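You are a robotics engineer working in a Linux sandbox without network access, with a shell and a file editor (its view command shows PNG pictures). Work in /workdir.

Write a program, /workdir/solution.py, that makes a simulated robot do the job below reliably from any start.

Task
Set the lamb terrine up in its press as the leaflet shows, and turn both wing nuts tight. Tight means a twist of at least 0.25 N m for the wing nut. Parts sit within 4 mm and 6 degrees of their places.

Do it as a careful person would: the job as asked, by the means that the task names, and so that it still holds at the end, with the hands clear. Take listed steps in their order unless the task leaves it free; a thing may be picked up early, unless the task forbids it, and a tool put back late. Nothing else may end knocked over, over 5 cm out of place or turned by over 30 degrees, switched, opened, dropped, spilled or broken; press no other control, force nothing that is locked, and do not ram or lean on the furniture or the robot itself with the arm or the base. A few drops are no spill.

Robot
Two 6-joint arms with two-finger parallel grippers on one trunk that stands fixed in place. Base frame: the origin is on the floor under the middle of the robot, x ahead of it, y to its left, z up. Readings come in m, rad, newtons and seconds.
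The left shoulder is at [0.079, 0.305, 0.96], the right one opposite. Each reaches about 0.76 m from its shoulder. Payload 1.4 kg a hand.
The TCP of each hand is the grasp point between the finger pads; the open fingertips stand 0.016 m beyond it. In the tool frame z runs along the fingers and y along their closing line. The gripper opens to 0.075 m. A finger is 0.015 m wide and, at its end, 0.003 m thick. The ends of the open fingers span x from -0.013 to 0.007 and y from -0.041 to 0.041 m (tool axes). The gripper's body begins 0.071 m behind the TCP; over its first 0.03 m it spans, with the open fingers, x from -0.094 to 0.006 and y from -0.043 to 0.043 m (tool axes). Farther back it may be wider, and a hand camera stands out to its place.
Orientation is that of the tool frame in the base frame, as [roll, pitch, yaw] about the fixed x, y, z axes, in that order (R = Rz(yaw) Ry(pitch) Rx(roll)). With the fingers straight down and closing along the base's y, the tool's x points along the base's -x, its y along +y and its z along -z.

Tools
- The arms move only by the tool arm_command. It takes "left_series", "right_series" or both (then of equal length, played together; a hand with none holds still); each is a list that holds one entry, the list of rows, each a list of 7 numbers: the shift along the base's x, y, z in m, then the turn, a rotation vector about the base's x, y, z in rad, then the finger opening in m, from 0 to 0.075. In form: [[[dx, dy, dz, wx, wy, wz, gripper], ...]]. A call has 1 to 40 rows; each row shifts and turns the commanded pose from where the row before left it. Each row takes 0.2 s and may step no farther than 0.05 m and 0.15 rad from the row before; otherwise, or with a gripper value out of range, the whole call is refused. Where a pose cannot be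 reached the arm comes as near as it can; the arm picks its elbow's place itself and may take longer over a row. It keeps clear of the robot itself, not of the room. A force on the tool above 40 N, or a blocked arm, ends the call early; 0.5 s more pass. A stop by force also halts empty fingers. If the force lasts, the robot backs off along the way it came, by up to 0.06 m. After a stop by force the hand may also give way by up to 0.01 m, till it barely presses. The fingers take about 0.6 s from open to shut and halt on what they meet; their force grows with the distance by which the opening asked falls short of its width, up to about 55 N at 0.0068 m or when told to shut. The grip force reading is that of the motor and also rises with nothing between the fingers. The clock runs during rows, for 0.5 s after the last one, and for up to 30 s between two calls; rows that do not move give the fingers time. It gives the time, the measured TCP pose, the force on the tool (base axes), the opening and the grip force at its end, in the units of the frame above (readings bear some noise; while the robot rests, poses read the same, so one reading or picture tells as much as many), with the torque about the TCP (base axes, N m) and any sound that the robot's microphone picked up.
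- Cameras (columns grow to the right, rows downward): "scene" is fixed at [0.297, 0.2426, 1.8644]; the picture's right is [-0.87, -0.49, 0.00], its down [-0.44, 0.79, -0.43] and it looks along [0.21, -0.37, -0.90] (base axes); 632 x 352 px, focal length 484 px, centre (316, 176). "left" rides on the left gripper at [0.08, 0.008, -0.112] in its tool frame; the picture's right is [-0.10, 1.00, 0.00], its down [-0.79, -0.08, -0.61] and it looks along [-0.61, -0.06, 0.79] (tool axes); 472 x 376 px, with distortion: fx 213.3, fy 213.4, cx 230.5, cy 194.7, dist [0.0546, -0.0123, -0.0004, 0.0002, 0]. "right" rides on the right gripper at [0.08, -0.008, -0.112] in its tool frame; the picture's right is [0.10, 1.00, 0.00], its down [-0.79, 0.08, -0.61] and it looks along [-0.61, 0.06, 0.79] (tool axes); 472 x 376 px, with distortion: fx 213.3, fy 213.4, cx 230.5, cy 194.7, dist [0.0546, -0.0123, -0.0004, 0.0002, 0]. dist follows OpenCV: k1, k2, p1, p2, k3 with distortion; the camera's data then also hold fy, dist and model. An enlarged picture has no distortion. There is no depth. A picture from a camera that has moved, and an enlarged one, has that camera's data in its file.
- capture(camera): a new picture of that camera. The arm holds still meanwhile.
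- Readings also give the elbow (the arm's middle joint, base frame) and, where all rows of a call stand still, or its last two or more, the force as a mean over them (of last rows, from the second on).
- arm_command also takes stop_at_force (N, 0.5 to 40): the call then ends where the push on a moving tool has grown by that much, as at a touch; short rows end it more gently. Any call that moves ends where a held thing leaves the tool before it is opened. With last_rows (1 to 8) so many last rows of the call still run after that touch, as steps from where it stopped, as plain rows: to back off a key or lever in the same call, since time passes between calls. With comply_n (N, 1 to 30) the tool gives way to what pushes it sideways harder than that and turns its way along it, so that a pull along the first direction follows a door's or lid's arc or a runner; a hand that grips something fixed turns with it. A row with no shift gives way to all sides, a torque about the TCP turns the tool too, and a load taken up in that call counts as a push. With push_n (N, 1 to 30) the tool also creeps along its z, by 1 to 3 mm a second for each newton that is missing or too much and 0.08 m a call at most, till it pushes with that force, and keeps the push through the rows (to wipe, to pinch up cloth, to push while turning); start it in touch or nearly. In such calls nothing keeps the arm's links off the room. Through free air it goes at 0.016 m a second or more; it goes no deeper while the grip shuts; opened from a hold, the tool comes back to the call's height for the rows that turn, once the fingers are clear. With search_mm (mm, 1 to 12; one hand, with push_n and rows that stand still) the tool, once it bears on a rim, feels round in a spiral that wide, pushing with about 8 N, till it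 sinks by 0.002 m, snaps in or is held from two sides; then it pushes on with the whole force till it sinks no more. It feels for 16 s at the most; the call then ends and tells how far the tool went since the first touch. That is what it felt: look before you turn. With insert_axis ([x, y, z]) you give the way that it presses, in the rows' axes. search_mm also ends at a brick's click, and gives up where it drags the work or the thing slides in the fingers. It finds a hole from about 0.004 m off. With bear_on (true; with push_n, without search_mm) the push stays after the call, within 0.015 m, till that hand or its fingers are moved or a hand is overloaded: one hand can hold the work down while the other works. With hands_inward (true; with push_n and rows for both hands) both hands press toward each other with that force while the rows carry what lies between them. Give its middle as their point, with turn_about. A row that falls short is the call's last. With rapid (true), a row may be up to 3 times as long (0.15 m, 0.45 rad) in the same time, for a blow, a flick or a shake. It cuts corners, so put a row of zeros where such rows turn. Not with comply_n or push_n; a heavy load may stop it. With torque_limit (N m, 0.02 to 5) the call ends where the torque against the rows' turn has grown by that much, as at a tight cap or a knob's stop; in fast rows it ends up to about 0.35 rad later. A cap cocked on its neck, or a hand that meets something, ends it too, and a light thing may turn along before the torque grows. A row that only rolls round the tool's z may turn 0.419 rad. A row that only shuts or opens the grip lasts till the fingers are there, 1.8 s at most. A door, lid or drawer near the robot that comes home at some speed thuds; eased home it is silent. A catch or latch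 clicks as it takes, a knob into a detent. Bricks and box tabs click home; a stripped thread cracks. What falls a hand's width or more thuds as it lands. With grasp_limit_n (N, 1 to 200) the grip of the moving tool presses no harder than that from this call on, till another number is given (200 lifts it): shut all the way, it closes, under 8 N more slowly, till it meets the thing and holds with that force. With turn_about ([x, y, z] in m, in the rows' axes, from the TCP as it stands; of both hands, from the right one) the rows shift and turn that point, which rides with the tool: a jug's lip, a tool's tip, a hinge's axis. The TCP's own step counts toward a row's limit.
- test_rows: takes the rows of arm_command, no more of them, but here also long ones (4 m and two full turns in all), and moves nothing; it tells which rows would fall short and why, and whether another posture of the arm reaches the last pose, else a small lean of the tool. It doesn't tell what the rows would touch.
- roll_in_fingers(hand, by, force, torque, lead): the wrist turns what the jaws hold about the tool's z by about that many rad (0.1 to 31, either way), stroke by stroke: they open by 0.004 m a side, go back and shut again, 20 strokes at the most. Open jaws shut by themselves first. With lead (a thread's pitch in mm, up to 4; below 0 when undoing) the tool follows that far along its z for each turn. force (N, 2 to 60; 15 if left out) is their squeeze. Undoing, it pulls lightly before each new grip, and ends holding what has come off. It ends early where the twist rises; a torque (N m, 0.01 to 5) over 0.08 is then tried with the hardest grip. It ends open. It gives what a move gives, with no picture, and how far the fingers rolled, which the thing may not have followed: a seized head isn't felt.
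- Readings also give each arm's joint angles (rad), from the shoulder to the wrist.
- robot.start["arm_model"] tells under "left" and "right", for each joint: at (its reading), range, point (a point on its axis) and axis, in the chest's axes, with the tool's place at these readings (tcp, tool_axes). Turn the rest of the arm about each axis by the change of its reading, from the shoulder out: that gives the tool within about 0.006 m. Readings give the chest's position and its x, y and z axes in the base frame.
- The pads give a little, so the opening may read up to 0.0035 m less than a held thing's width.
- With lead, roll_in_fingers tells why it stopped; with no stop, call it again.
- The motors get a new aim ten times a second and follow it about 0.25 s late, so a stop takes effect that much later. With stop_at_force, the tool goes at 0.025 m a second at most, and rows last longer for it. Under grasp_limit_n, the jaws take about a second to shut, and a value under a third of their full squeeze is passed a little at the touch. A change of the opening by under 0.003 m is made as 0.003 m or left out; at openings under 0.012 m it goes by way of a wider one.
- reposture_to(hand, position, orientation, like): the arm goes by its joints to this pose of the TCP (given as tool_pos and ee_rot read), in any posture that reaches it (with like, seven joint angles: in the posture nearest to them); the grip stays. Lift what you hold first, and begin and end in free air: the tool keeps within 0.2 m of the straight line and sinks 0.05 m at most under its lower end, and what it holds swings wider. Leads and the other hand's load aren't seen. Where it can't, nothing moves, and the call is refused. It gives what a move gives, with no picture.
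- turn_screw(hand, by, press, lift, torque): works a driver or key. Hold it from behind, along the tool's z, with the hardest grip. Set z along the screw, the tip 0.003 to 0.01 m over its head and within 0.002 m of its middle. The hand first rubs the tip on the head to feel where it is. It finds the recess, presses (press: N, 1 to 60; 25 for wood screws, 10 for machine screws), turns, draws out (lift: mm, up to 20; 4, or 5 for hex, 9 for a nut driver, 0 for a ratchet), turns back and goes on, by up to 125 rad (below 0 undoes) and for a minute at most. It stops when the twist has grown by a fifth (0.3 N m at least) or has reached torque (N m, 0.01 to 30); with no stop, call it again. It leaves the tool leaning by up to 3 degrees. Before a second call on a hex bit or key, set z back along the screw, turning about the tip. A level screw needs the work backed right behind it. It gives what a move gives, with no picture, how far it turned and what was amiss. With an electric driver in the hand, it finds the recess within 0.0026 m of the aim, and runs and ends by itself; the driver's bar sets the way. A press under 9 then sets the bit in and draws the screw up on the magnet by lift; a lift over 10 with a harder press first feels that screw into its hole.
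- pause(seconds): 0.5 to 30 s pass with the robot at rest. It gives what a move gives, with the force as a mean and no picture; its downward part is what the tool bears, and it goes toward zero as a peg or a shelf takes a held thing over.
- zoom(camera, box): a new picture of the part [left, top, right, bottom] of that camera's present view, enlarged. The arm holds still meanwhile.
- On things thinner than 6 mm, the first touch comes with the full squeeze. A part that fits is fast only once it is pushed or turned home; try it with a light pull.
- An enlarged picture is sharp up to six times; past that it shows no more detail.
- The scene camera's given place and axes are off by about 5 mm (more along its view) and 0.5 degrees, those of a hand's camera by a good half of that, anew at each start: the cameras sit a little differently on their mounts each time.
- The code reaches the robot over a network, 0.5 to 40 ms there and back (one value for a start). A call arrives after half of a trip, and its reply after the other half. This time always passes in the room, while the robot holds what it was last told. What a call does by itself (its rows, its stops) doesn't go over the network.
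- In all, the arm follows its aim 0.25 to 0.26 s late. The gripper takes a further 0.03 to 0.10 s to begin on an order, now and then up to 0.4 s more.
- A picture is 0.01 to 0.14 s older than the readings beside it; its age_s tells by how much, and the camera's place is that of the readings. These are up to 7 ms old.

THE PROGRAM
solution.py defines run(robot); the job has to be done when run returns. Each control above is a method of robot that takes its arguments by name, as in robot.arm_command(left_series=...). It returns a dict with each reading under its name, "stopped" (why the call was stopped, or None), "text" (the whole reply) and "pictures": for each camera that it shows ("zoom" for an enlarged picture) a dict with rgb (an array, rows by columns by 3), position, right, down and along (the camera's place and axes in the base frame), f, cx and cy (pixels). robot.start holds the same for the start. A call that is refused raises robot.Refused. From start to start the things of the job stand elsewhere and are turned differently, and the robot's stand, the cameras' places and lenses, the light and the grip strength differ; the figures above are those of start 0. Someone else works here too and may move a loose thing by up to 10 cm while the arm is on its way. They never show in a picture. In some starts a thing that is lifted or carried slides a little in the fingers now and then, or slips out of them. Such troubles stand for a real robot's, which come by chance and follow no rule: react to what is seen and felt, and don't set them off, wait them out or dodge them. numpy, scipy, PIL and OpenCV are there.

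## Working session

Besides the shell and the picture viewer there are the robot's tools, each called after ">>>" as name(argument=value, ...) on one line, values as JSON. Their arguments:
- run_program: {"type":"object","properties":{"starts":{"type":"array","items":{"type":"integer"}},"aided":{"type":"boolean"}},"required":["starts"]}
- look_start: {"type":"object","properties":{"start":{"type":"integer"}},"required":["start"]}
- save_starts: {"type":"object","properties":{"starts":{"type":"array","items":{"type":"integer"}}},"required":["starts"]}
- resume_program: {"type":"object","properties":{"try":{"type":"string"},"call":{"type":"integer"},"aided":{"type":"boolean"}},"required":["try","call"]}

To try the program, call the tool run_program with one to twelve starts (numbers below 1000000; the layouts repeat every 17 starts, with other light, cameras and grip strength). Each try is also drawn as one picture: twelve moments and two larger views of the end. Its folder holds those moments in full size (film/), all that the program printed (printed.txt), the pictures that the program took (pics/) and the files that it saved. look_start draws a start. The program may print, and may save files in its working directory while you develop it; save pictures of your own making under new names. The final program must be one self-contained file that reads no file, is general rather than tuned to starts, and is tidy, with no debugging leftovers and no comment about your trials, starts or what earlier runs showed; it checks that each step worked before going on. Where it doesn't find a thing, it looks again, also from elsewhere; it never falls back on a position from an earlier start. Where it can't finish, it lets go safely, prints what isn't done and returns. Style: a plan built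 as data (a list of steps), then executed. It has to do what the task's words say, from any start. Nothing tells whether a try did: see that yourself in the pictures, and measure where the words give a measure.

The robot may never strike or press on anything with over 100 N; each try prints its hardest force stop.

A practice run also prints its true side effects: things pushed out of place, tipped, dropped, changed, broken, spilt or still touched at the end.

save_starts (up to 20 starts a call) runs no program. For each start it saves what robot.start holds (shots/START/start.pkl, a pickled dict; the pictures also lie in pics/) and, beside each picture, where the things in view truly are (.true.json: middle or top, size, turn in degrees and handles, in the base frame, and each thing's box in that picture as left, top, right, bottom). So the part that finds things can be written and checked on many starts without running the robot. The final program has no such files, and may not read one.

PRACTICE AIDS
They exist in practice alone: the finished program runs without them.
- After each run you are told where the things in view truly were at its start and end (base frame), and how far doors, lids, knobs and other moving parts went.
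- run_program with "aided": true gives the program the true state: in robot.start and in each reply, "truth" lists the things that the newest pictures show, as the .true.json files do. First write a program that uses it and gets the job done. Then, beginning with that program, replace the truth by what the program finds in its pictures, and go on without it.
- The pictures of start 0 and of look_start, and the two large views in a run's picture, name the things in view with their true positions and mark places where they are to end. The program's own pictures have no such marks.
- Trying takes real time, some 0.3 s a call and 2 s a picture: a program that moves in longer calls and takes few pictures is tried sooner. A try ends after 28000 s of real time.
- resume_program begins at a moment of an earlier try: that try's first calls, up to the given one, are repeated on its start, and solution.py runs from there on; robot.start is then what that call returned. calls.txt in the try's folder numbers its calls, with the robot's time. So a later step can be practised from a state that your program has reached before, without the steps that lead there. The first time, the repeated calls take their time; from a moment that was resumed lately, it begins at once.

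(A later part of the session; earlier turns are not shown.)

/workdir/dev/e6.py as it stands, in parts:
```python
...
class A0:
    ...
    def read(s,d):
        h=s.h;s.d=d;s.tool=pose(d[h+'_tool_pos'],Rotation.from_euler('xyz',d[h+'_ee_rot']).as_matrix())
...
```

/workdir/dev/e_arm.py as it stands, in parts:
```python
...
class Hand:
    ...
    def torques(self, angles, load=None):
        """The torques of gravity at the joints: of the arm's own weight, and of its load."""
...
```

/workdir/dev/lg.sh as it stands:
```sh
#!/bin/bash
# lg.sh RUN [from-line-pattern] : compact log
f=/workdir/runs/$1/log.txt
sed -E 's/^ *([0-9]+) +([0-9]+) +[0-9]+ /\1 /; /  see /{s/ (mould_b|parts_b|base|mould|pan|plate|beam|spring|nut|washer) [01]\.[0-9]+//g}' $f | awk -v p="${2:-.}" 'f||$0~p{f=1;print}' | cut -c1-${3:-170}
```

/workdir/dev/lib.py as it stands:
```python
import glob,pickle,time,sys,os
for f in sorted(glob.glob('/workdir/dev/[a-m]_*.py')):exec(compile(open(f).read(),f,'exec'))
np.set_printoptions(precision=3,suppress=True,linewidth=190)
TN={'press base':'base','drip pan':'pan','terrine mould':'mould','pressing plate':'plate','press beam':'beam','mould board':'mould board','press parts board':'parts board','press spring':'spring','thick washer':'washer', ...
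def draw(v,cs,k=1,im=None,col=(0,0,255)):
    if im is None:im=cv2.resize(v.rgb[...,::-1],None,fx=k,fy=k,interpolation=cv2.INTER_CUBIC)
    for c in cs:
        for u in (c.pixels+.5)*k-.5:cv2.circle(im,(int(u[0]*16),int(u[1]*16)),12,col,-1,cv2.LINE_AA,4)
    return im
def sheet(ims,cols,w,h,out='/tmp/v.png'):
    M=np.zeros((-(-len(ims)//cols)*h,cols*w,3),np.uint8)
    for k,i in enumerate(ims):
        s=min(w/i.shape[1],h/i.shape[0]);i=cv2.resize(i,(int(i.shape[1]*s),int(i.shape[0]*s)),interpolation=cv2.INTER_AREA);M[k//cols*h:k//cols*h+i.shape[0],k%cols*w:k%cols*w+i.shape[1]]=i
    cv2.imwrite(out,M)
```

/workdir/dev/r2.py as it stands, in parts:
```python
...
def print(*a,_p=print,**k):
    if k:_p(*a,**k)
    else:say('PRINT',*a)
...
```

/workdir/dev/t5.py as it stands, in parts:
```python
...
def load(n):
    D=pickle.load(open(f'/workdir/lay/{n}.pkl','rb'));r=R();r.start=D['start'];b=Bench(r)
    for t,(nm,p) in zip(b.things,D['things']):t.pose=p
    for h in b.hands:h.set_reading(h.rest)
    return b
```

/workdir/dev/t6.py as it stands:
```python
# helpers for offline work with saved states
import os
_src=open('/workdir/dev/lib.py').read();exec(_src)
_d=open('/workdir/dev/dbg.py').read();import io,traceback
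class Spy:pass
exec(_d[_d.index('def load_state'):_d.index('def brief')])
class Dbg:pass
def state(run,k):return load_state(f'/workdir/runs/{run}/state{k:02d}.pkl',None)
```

```bash
cd /workdir/dev; ./lg.sh 021_start2 "start_nut" 190 | grep -v "settle\|misfit" | sed -E 's/\([-0-9 ]+\|[0-9/]+\)//' | awk '/start_nut|feel|bear|wind|STEP|STOP|TEXT|turn_nut|let_go/' | head -64
```

```text
969 start_nut nut 1
987   feel False 10 14.8(0,-0) 13.5(0,-0) 13.4(-0,0) 13.4(0,-0) 13.3(-0,0) 13.2(0,-0) 13.1(1,-0) 13.2(1,-0) 13.2(1,-0) 13.0(0,-0)
988   bear -0.3 dz [0.36]
990   wind 180 off -2.5 -1.8 -2.7 yaw -0.2 M [-0.06 -0.18  0.03] F [-3. -0. -1.] lag7 0.000 gap 41.8 h 9.8
992   bear 0.25 dz [-0.25]
993   bear 0.0 dz [0.23]
993 let_go left
996 STEP start the second wing nut False
1021   bear -0.1 dz [0.26]
1021 let_go right
1043 start_nut nut -1
1060   feel False 10 15.5(1,0) 13.8(1,0) 13.8(0,-0) 14.0(-0,-0) 13.7(-0,-0) 13.6(-0,-0) 13.5(0,-0) 13.5(0,-0) 13.5(0,-0) 13.7(-0,0)
1061   bear -0.3 dz [0.45]
1063   wind 180 off -0.7 2.4 -2.8 yaw 0.8 M [0.07 0.17 0.09] F [-4.  4. -0.] lag7 -0.012 gap 41.8 h 10.5
1065   bear 0.25 dz [-0.32]
1066   bear 0.0 dz [0.25]
1066 let_go left
1069 STEP run the wing nuts down False
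1069 turn_nut nut 26 0.0005
1076   wind -0 off -3.0 -0.7 -10.3 yaw 0.1 M [ 0.03  0.   -0.02] F [-0.  0.  1.] lag7 -0.004 gap 65.8 h 8.2
1081   wind 169 off -0.6 -2.6 -1.5 yaw 1.0 M [-0.04 -0.28  0.1 ] F [ 2. -2.  2.] lag7 -0.019 gap 41.8 h 7.6
1082   bear 0.0 dz [-1.19]
1084   wind -180 off -2.5 -1.5 -13.7 yaw -0.5 M [ 0.05  0.   -0.07] F [ 3. -1. -0.] lag7 0.003 gap 65.8 h 7.6
1089   wind 181 off -0.8 -2.3 0.4 yaw 1.5 M [ 0.05 -0.29  0.09] F [ 0. -1.  0.] lag7 -0.021 gap 41.8 h 7.7
1090   bear 0.0 dz [-0.85]
1092   wind -180 off -3.0 -2.1 -14.2 yaw -0.4 M [-0.01 -0.08 -0.02] F [-3.  0. -2.] lag7 -0.001 gap 65.8 h 7.7
1097   wind 181 off -0.9 -2.8 -0.1 yaw 0.8 M [0.02 0.08 0.11] F [ 4. -3.  1.] lag7 -0.016 gap 41.8 h 7.5
1098   bear 0.0 dz [-1.44]
1100   wind -180 off -3.2 -2.0 -12.7 yaw -0.2 M [-0.01 -0.06 -0.06] F [-5. -1. -2.] lag7 -0.004 gap 65.8 h 7.5
1105   wind 181 off -0.5 -2.4 -1.1 yaw 1.3 M [ 0.04 -0.12  0.13] F [ 2. -1.  0.] lag7 -0.022 gap 41.8 h 6.9
1106   bear 0.0 dz [-1.05]
1108   wind -180 off -3.2 -2.3 -13.2 yaw -0.4 M [ 0.    0.02 -0.03] F [3. 0. 1.] lag7 -0.002 gap 65.8 h 6.9
1113   wind 181 off -0.6 -4.4 1.3 yaw 1.3 M [-0.12  0.    0.07] F [-1. -0. -0.] lag7 -0.030 gap 41.8 h 6.0
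1114   bear 0.0 dz [-0.55]
1116   wind -179 off -3.7 -3.0 -12.6 yaw -0.0 M [ 0.01 -0.04 -0.07] F [-3. -0. -2.] lag7 -0.011 gap 65.8 h 6.0
1121   wind 186 off -0.3 -3.4 1.0 yaw 1.3 M [0.   0.11 0.1 ] F [ 3. -3.  1.] lag7 -0.025 gap 41.8 h 6.2
1122   bear 0.0 dz [-1.05]
1124   wind -179 off -3.4 -3.4 -11.7 yaw 0.0 M [-0.03  0.11 -0.08] F [ 6. -1.  0.] lag7 -0.012 gap 65.8 h 6.2
1129   wind 182 off -0.4 -2.0 0.2 yaw 0.9 M [0.06 0.05 0.05] F [ 4. -2.  0.] lag7 -0.026 gap 41.8 h 5.4
1130   bear 0.0 dz [-1.22]
1132   wind -180 off -4.3 -3.7 -12.2 yaw 0.1 M [-0.02 -0.08 -0.05] F [-5. -0. -2.] lag7 -0.014 gap 65.8 h 5.4
1137   wind 180 off -0.4 -2.3 0.0 yaw 1.4 M [-0.06 -0.41  0.1 ] F [ 2. -1.  2.] lag7 -0.038 gap 41.8 h 4.0
1138   bear 0.0 dz [-0.83]
1140   wind -180 off -4.4 -3.3 -12.3 yaw -0.2 M [ 0.05  0.01 -0.09] F [ 3. -1.  1.] lag7 -0.006 gap 65.8 h 4.0
1145   wind 182 off -0.5 -2.4 -0.3 yaw 0.9 M [0.   0.33 0.1 ] F [ 3. -1.  2.] lag7 -0.022 gap 41.8 h 3.6
1146   bear 0.0 dz [-1.]
1148   wind -180 off -4.0 -3.7 -11.4 yaw -0.2 M [ 0.06 -0.06 -0.1 ] F [-2. -0. -2.] lag7 -0.010 gap 65.8 h 3.6
1153   wind 181 off -0.1 -2.6 1.0 yaw 1.5 M [-0.02 -0.67  0.08] F [ 1. -1.  1.] lag7 -0.037 gap 41.6 h 3.1
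1154   bear 0.0 dz [-0.98]
1156   wind -180 off -4.0 -4.3 -10.8 yaw -0.3 M [ 0.02 -0.04 -0.08] F [-4.  1. -0.] lag7 -0.008 gap 65.8 h 3.1
1161   wind 181 off -0.4 -2.6 0.6 yaw 1.6 M [-0.09 -0.63  0.08] F [-0. -1. -1.] lag7 -0.038 gap 41.6 h 2.7
1162   bear 0.0 dz [-0.76]
1164   wind -180 off -3.4 -3.7 -11.5 yaw -0.4 M [ 0.    0.   -0.04] F [ 3. -1.  1.] lag7 -0.004 gap 65.8 h 2.7
1169   wind 181 off -0.5 -2.7 0.8 yaw 0.9 M [-0.05  0.48  0.12] F [ 6. -1.  2.] lag7 -0.025 gap 41.6 h 2.1
1170   bear 0.0 dz [-0.97]
1172   wind -180 off -4.5 -3.8 -9.9 yaw -0.4 M [ 0.   -0.02 -0.03] F [1. 0. 0.] lag7 -0.006 gap 65.8 h 2.1
1178   wind 181 off -0.4 -2.6 -0.6 yaw 0.5 M [-0.11 -0.07  0.08] F [ 2. -1.  2.] lag7 -0.014 gap 41.8 h 1.0
1179   bear 0.0 dz [-0.75]
1181   wind -180 off -5.0 -6.0 -10.1 yaw -1.1 M [ 0.03 -0.04 -0.04] F [-4.  0. -1.] lag7 -0.000 gap 65.8 h 1.0
1187   wind 180 off -1.0 -2.2 0.5 yaw 0.5 M [-0.02  0.43  0.06] F [ 4. -1.  2.] lag7 -0.012 gap 41.8 h 0.1
1188   bear 0.0 dz [-0.84]
1190   wind -180 off -5.0 -5.7 -11.6 yaw -1.1 M [-0.05  0.   -0.09] F [ 4. -1.  0.] lag7 0.003 gap 65.8 h 0.1
1192 turn_nut nut 26 0.0005
1198   wind -0 off -6.6 -3.8 -8.9 yaw -0.4 M [-0.03 -0.01  0.01] F [-1.  1. -1.] lag7 -0.008 gap 65.8 h 9.0
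```

```bash
cd /workdir/dev; ./lg.sh 021_start2 "^1192 turn_nut" 150 | awk '/wind [0-9]|STEP|STOP|TEXT|turn_nut|END/' | sed 's/off //' | tail -22; cat > m20.py <<'E'
exec(open('/workdir/dev/t6.py').read())
for s in (7,12,2,8,13):
    b=state(f'021_start{s}',1)[0];M=pickle.load(open(f'/workdir/runs/021_start{s}/moves.pkl','rb'))
    for h in b.hands:
        m=[x for x in M if x['h']==h.name and x['rows']>5 and abs(x['load'])<.03 and x['load']>=0 and x['gap']>.01]
        q=np.array([x['q'] for x in m]);lag=np.array([x['aim']-x['q'] for x in m]);tau=h.torques(q,0)[0]/h.STIFFNESS
        out=[]
        for j in range(6):
            A=np.c_[tau[:,j]] if j in(1,2,3) else np.ones((len(m),1));c=np.linalg.lstsq(A,lag[:,j],rcond=None)[0];out.append('j%d %+.3f m%+.0f r%.0f'%(j+1,c[0],lag[:,j].mean()*1e3,(lag[:,j]-A@c).std()*1e3))
        print(s,h.name[0],len(m),' | '.join(out))
E
python m20.py
```

```text
1203   wind 181 -0.9 2.2 -0.5 yaw 1.0 M [-0.03  0.06  0.07] F [ 5. -3.  2.] lag7 -0.030 gap 41.8 h 8.6
1211   wind 180 -0.3 3.1 -1.2 yaw 0.9 M [0.34 0.32 0.07] F [-1.  1.  0.] lag7 -0.020 gap 41.8 h 7.9
1219   wind 181 -0.5 2.6 0.8 yaw 1.3 M [0.05 0.07 0.11] F [-1.  1.  0.] lag7 -0.023 gap 41.8 h 7.2
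1227   wind 182 -0.2 3.5 1.3 yaw 2.0 M [0.05 0.07 0.23] F [-4.  3.  1.] lag7 -0.036 gap 41.8 h 6.2
1235   wind 183 -1.1 2.1 -0.1 yaw 2.8 M [0.23 0.26 0.45] F [ 4. -6.  1.] lag7 -0.049 gap 41.8 h 5.2
1243 STOPPED stopped in row 3 (left hand): the torque grew by the amount asked; the commanded pose is now the measured one
1243 TEXT ['stopped in row 3 (left hand): the torque grew by the amount asked; the commanded pose is now the measured one']
1243   wind 183 -7.7 -3.6 1.7 yaw 175.6 M [ 0.05  0.09 -0.14] F [ 0.  2. -0.] lag7 0.000 gap 41.8 h 5.2
1246 STEP run the wing nuts down 1
1262 turn_nut nut 26 0.0005
1268   wind 1 0.8 0.1 2.4 yaw 1.2 M [-0.01  0.02 -0.01] F [ 1.  0. -0.] lag7 -0.021 gap 65.8 h 0.1
1270 turn_nut nut 26 0.0005
1276   wind 1 -0.7 -0.9 0.9 yaw 1.2 M [ 0.01  0.04 -0.01] F [0. 1. 1.] lag7 -0.023 gap 65.8 h 6.5
1281 STOPPED stopped in row 3 (left hand): the torque grew by the amount asked; the commanded pose is now the measured one
1281 TEXT ['stopped in row 3 (left hand): the torque grew by the amount asked; the commanded pose is now the measured one']
1281   wind 177 -6.7 -3.2 -2.5 yaw 170.3 M [ 0.12  0.17 -0.1 ] F [-1.  0. -1.] lag7 0.000 gap 41.8 h 6.0
1284 STEP run the wing nuts down 2
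1300 turn_nut nut 26 0.0005
1306   wind 1 -0.2 1.2 2.3 yaw 0.8 M [-0.01  0.03 -0.05] F [-1.  0.  1.] lag7 -0.010 gap 65.8 h 0.1
1308 turn_nut nut 26 0.0005
1314   wind 1 -1.8 -1.5 1.1 yaw 0.7 M [0.01 0.04 0.03] F [ 1. -0.  0.] lag7 -0.015 gap 65.8 h 6.6
1317 END SystemExit('wall')
7 l 36 j1 +0.003 m+3 r6 | j2 -0.006 m-1 r8 | j3 +0.050 m+3 r10 | j4 -0.094 m-2 r6 | j5 -0.001 m-1 r4 | j6 -0.003 m-3 r5
7 r 32 j1 -0.001 m-1 r5 | j2 +0.030 m+2 r6 | j3 +0.044 m+3 r7 | j4 -0.105 m-5 r7 | j5 +0.000 m+0 r4 | j6 -0.003 m-3 r5
12 l 42 j1 -0.001 m-1 r3 | j2 +0.028 m+2 r8 | j3 -0.024 m-2 r8 | j4 -0.048 m-1 r6 | j5 +0.000 m+0 r4 | j6 +0.002 m+2 r5
12 r 22 j1 +0.001 m+1 r3 | j2 +0.028 m+2 r6 | j3 -0.062 m-4 r7 | j4 -0.078 m+3 r6 | j5 +0.000 m+0 r3 | j6 +0.002 m+2 r5
2 l 80 j1 +0.005 m+5 r6 | j2 +0.016 m+1 r6 | j3 -0.388 m-25 r25 | j4 -0.248 m+22 r23 | j5 +0.004 m+4 r7 | j6 -0.009 m-9 r12
2 r 39 j1 +0.003 m+3 r4 | j2 +0.040 m+3 r7 | j3 -0.059 m-4 r8 | j4 -0.041 m+1 r5 | j5 -0.001 m-1 r5 | j6 -0.004 m-4 r5
8 l 35 j1 -0.003 m-3 r5 | j2 +0.063 m+5 r8 | j3 -0.024 m-2 r9 | j4 -0.064 m-4 r6 | j5 +0.003 m+3 r3 | j6 +0.003 m+3 r7
8 r 33 j1 -0.001 m-1 r3 | j2 +0.024 m+2 r7 | j3 -0.069 m-4 r6 | j4 -0.020 m+1 r5 | j5 -0.002 m-2 r4 | j6 +0.000 m+0 r5
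13 l 27 j1 -0.001 m-1 r5 | j2 +0.050 m+4 r9 | j3 -0.075 m-5 r16 | j4 -0.106 m+0 r9 | j5 -0.001 m-1 r7 | j6 +0.002 m+2 r6
13 r 17 j1 -0.001 m-1 r6 | j2 -0.006 m-2 r6 | j3 +0.059 m+4 r9 | j4 -0.095 m-2 r7 | j5 -0.000 m-0 r3 | j6 +0.001 m+1 r5
```

```bash
cd /workdir; wc -l dev/*.py; cat dev/k_nuts.py dev/l_main.py
```

```text
   119 dev/a_geom.py
   161 dev/b_shape.py
     5 dev/build.py
   247 dev/c_parts.py
    51 dev/cal1.py
    38 dev/cal2.py
    14 dev/cal3.py
    31 dev/cal4.py
    14 dev/cal5.py
    14 dev/cal6.py
    24 dev/cal7.py
   245 dev/d_view.py
   104 dev/dbg.py
    38 dev/dims.py
    21 dev/e1.py
    31 dev/e2.py
    29 dev/e3.py
    28 dev/e4.py
    33 dev/e5.py
    27 dev/e6.py
   222 dev/e_arm.py
   210 dev/f_belief.py
   102 dev/g_find.py
   310 dev/h_bench.py
   330 dev/i_plan.py
   442 dev/j_skills.py
   120 dev/k_nuts.py
    30 dev/kin.py
    51 dev/l_main.py
    14 dev/lib.py
    20 dev/m1.py
    11 dev/m10.py
    17 dev/m11.py
    13 dev/m12.py
    13 dev/m13.py
     6 dev/m14.py
     9 dev/m15.py
    19 dev/m16.py
    21 dev/m17.py
    48 dev/m18.py
    26 dev/m19.py
    26 dev/m2.py
    10 dev/m20.py
    11 dev/m3.py
    24 dev/m4.py
    28 dev/m5.py
    28 dev/m6.py
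    39 dev/m7.py
    33 dev/m8.py
    17 dev/m9.py
    13 dev/mont.py
    23 dev/ov0.py
    11 dev/plot.py
     6 dev/r1.py
    20 dev/r2.py
    29 dev/r3.py
    16 dev/r4.py
    15 dev/r5.py
     7 dev/sub.py
    15 dev/t1.py
    11 dev/t2.py
    11 dev/t3.py
    44 dev/t4.py
     6 dev/t5.py
     8 dev/t6.py
     7 dev/t7.py
    21 dev/x0.py
    31 dev/x1.py
  3818 total
# ---------------------------------------------------------------- the wing nuts

PITCH = 1.25 * MM
TWIST = 0.35
CLEAR_OF_WINGS = 0.066


def on_post(bench, nut, side):
    """The nut's pose, brought onto the axis of its post."""
    own = inverse(bench.base.place()) @ nut.place()
    return bench.base.place() @ flat_pose(side * POST, 0, own[2, 3], yaw_of(own))


def height_of(bench, nut):
    """How far the nut stands over the height at which it meets its washer."""
    return (inverse(bench.base.place()) @ nut.place())[2, 3] - SEATS["nut"][0]


def screwed(place, angle):
    """The pose of a nut after it has been turned down its thread by this angle."""
    return place @ flat_pose(0, 0, -PITCH * angle / (2 * np.pi), -angle)


def wind(bench, hand, place, hold, angle, step, **options):
    """Moves a hand along with a nut that turns from this place. Returns why it was stopped, if it was."""
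    angles = np.linspace(0, angle, int(abs(angle) / step) + 2)[1:]
    tools = np.array([screwed(place, turned_by) @ hold for turned_by in angles])
    return bench.send({hand: (hand.exact(tools), hand.opening)}, **options)


def start_nut(bench, nut, side):
    """Sets the held nut on its post and turns it until a light pull shows that the thread has it."""
    hand = nut.hand
    for _ in range(4):
        way = Approach(bench, nut, side)
        way.line_up()
        way.aim()
        way.feel_down(way.entry - 0.003, 3)
        bench.bear([hand], -0.3)
        watch(bench, nut, [nut.place()], 0.5)
        wind(bench, hand, on_post(bench, nut, side), inverse(nut.pose), np.pi, 0.08, torque_limit=TWIST)
        watch(bench, nut, [nut.place()], 0.5)
        height = height_of(bench, nut)
        bench.bear([hand], 0.25)
        if height_of(bench, nut) < height + 0.003:
            bench.bear([hand], 0.0)
            let_go(bench, hand)
            if bench.look(hand.camera, nut) < SEEN or np.linalg.norm(in_seat(bench, nut, side)[0][:2, 3]) > SITS:
                raise Trouble("the nut didn't stay on its post")
            nut.seat = (side,)
            return
        hand.load = nut.kind.load
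        lift(bench, nut)
    raise Trouble("the thread doesn't take the nut")


def turn_nut(bench, nut, strokes, lowest=-1.0):
    """Turns a nut by so many half turns, or until it is down to a height. Returns whether it has come tight."""
    side, = nut.seat
    grasps = [grasp for grasp in nut.kind.grasps if grasp.width > 0.04]
    station = seat_station(bench.hands, nut, grasps, seat_place(bench.base.place(), "nut", side), bench.obstacles([nut]))
    if not station.best():
        raise Trouble("no hand can turn the nut")
    hand, hold = bench.hands[station.best()[0]], grasps[station.best()[1]].tool
    sweep = station.choice(*station.best())[1] @ turned(UP * -np.pi / 2)

    def swept(place):
        """How far a pose of the nut is turned back from the middle of the wrist's sweep."""
        return yaw_of(inverse(bench.base.place() @ sweep) @ place)

    def nut_near(angle):
        """Of the nut's two like poses, the one that is nearer to this angle of the sweep."""
        place = on_post(bench, nut, side)
        return place @ turned(UP * np.pi * round((angle - swept(place)) / np.pi))

    def look():
        nut.loosen(spread_of((0.3, 0.3, 0.5), (1, 1, 5)))
        if bench.look(hand.camera, nut, nut.centre() + 0.035 * STAR) < SEEN:
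            raise Trouble("the nut doesn't show on its post")
        return nut_near(swept(hand.place() @ inverse(hold)))

    bench.retire(bench.other(hand))
    bench.set_fingers({hand: CLEAR_OF_WINGS})
    bench.travel(hand, backed(nut_near(0.12) @ hold, HOVER))
    bench.look(hand.camera, bench.base)
    bench.slide({hand: look() @ hold})
    tight = False
    for _ in range(strokes):
        back = swept(nut_near(0.12)) - swept(hand.place() @ inverse(hold))
        wind(bench, hand, screwed(nut_near(0.12), back), hold, -back, 0.14)
        place = look()
        if height_of(bench, nut) < lowest:
            break
        bench.settle({hand: place @ hold}, 1.2 * MM, 2)
        bench.set_fingers({hand: 0})
        if not hand.holds(0.043):
            raise Trouble("the fingers missed the nut's wings")
        nut.hand_over(hand)
        tight = wind(bench, hand, place, hold, swept(place) + np.pi / 2, 0.12 if height_of(bench, nut) > 0.002 else 0.04,
                     torque_limit=TWIST)
        nut.hand_over(None)
        bench.bear([hand], 0.0)
        bench.set_fingers({hand: CLEAR_OF_WINGS})
        if tight:
            break
    bench.slide({hand: backed(hand.place(), HOVER)})
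    return bool(tight)


def run_down(bench):
    for nut in bench.named("nut"):
        turn_nut(bench, nut, 26, 0.0005)


def tighten(bench):
    """Turns the nuts by turns, so that the beam stays level, until neither goes on."""
    for _ in range(15):
        if all([turn_nut(bench, nut, 3) for nut in bench.named("nut")]):
            bench.tight = True
            return
# ---------------------------------------------------------------- the job

def seat_step(what, name, side=0):
    return Step(what, functools.partial(put_in, name=name, side=side),
                lambda bench: any(thing.seat == (side,) for thing in bench.named(name)))


Step = collections.namedtuple("Step", "what do done")
PLAN = [
    Step("stand the base within reach", place_base, lambda bench: bench.seated() or stands_ready(bench)),
    seat_step("set the drip pan on the base", "pan"),
    seat_step("set the mould in the pan", "mould"),
    seat_step("lay the pressing plate on the terrine", "plate"),
    seat_step("lay the beam over the posts", "beam"),
    seat_step("put the first spring on", "spring", 1),
    seat_step("put the second spring on", "spring", -1),
    seat_step("put the first washer on", "washer", 1),
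    seat_step("put the second washer on", "washer", -1),
    seat_step("start the first wing nut", "nut", 1),
    seat_step("start the second wing nut", "nut", -1),
    Step("run the wing nuts down", run_down, lambda bench: all(height_of(bench, nut) < 0.002 for nut in bench.named("nut"))),
    Step("turn both wing nuts tight", tighten, lambda bench: bench.tight),
]
ATTEMPTS = 6


def attempt(bench, step, afresh):
    """Tries a step once; if afresh, with free hands and a new look at the table. Returns whether it is done."""
    try:
        if afresh:
            for hand in bench.hands:
                free(bench, hand)
            look_over(bench)
        if not step.done(bench):
            step.do(bench)
        return step.done(bench)
    except (Trouble, bench.robot.Refused) as trouble:
        print(f"{step.what}: {trouble}")
        return False


def run(robot):
    bench = Bench(robot)
    for number, step in enumerate(PLAN):
        if not any(attempt(bench, step, afresh=count or not number) for count in range(ATTEMPTS)):
            print("Not done: " + "; ".join(left.what for left in PLAN[number:]))
            break
    for hand in bench.hands:
        with contextlib.suppress(Trouble, robot.Refused):
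            free(bench, hand)
            bench.retire(hand)
```

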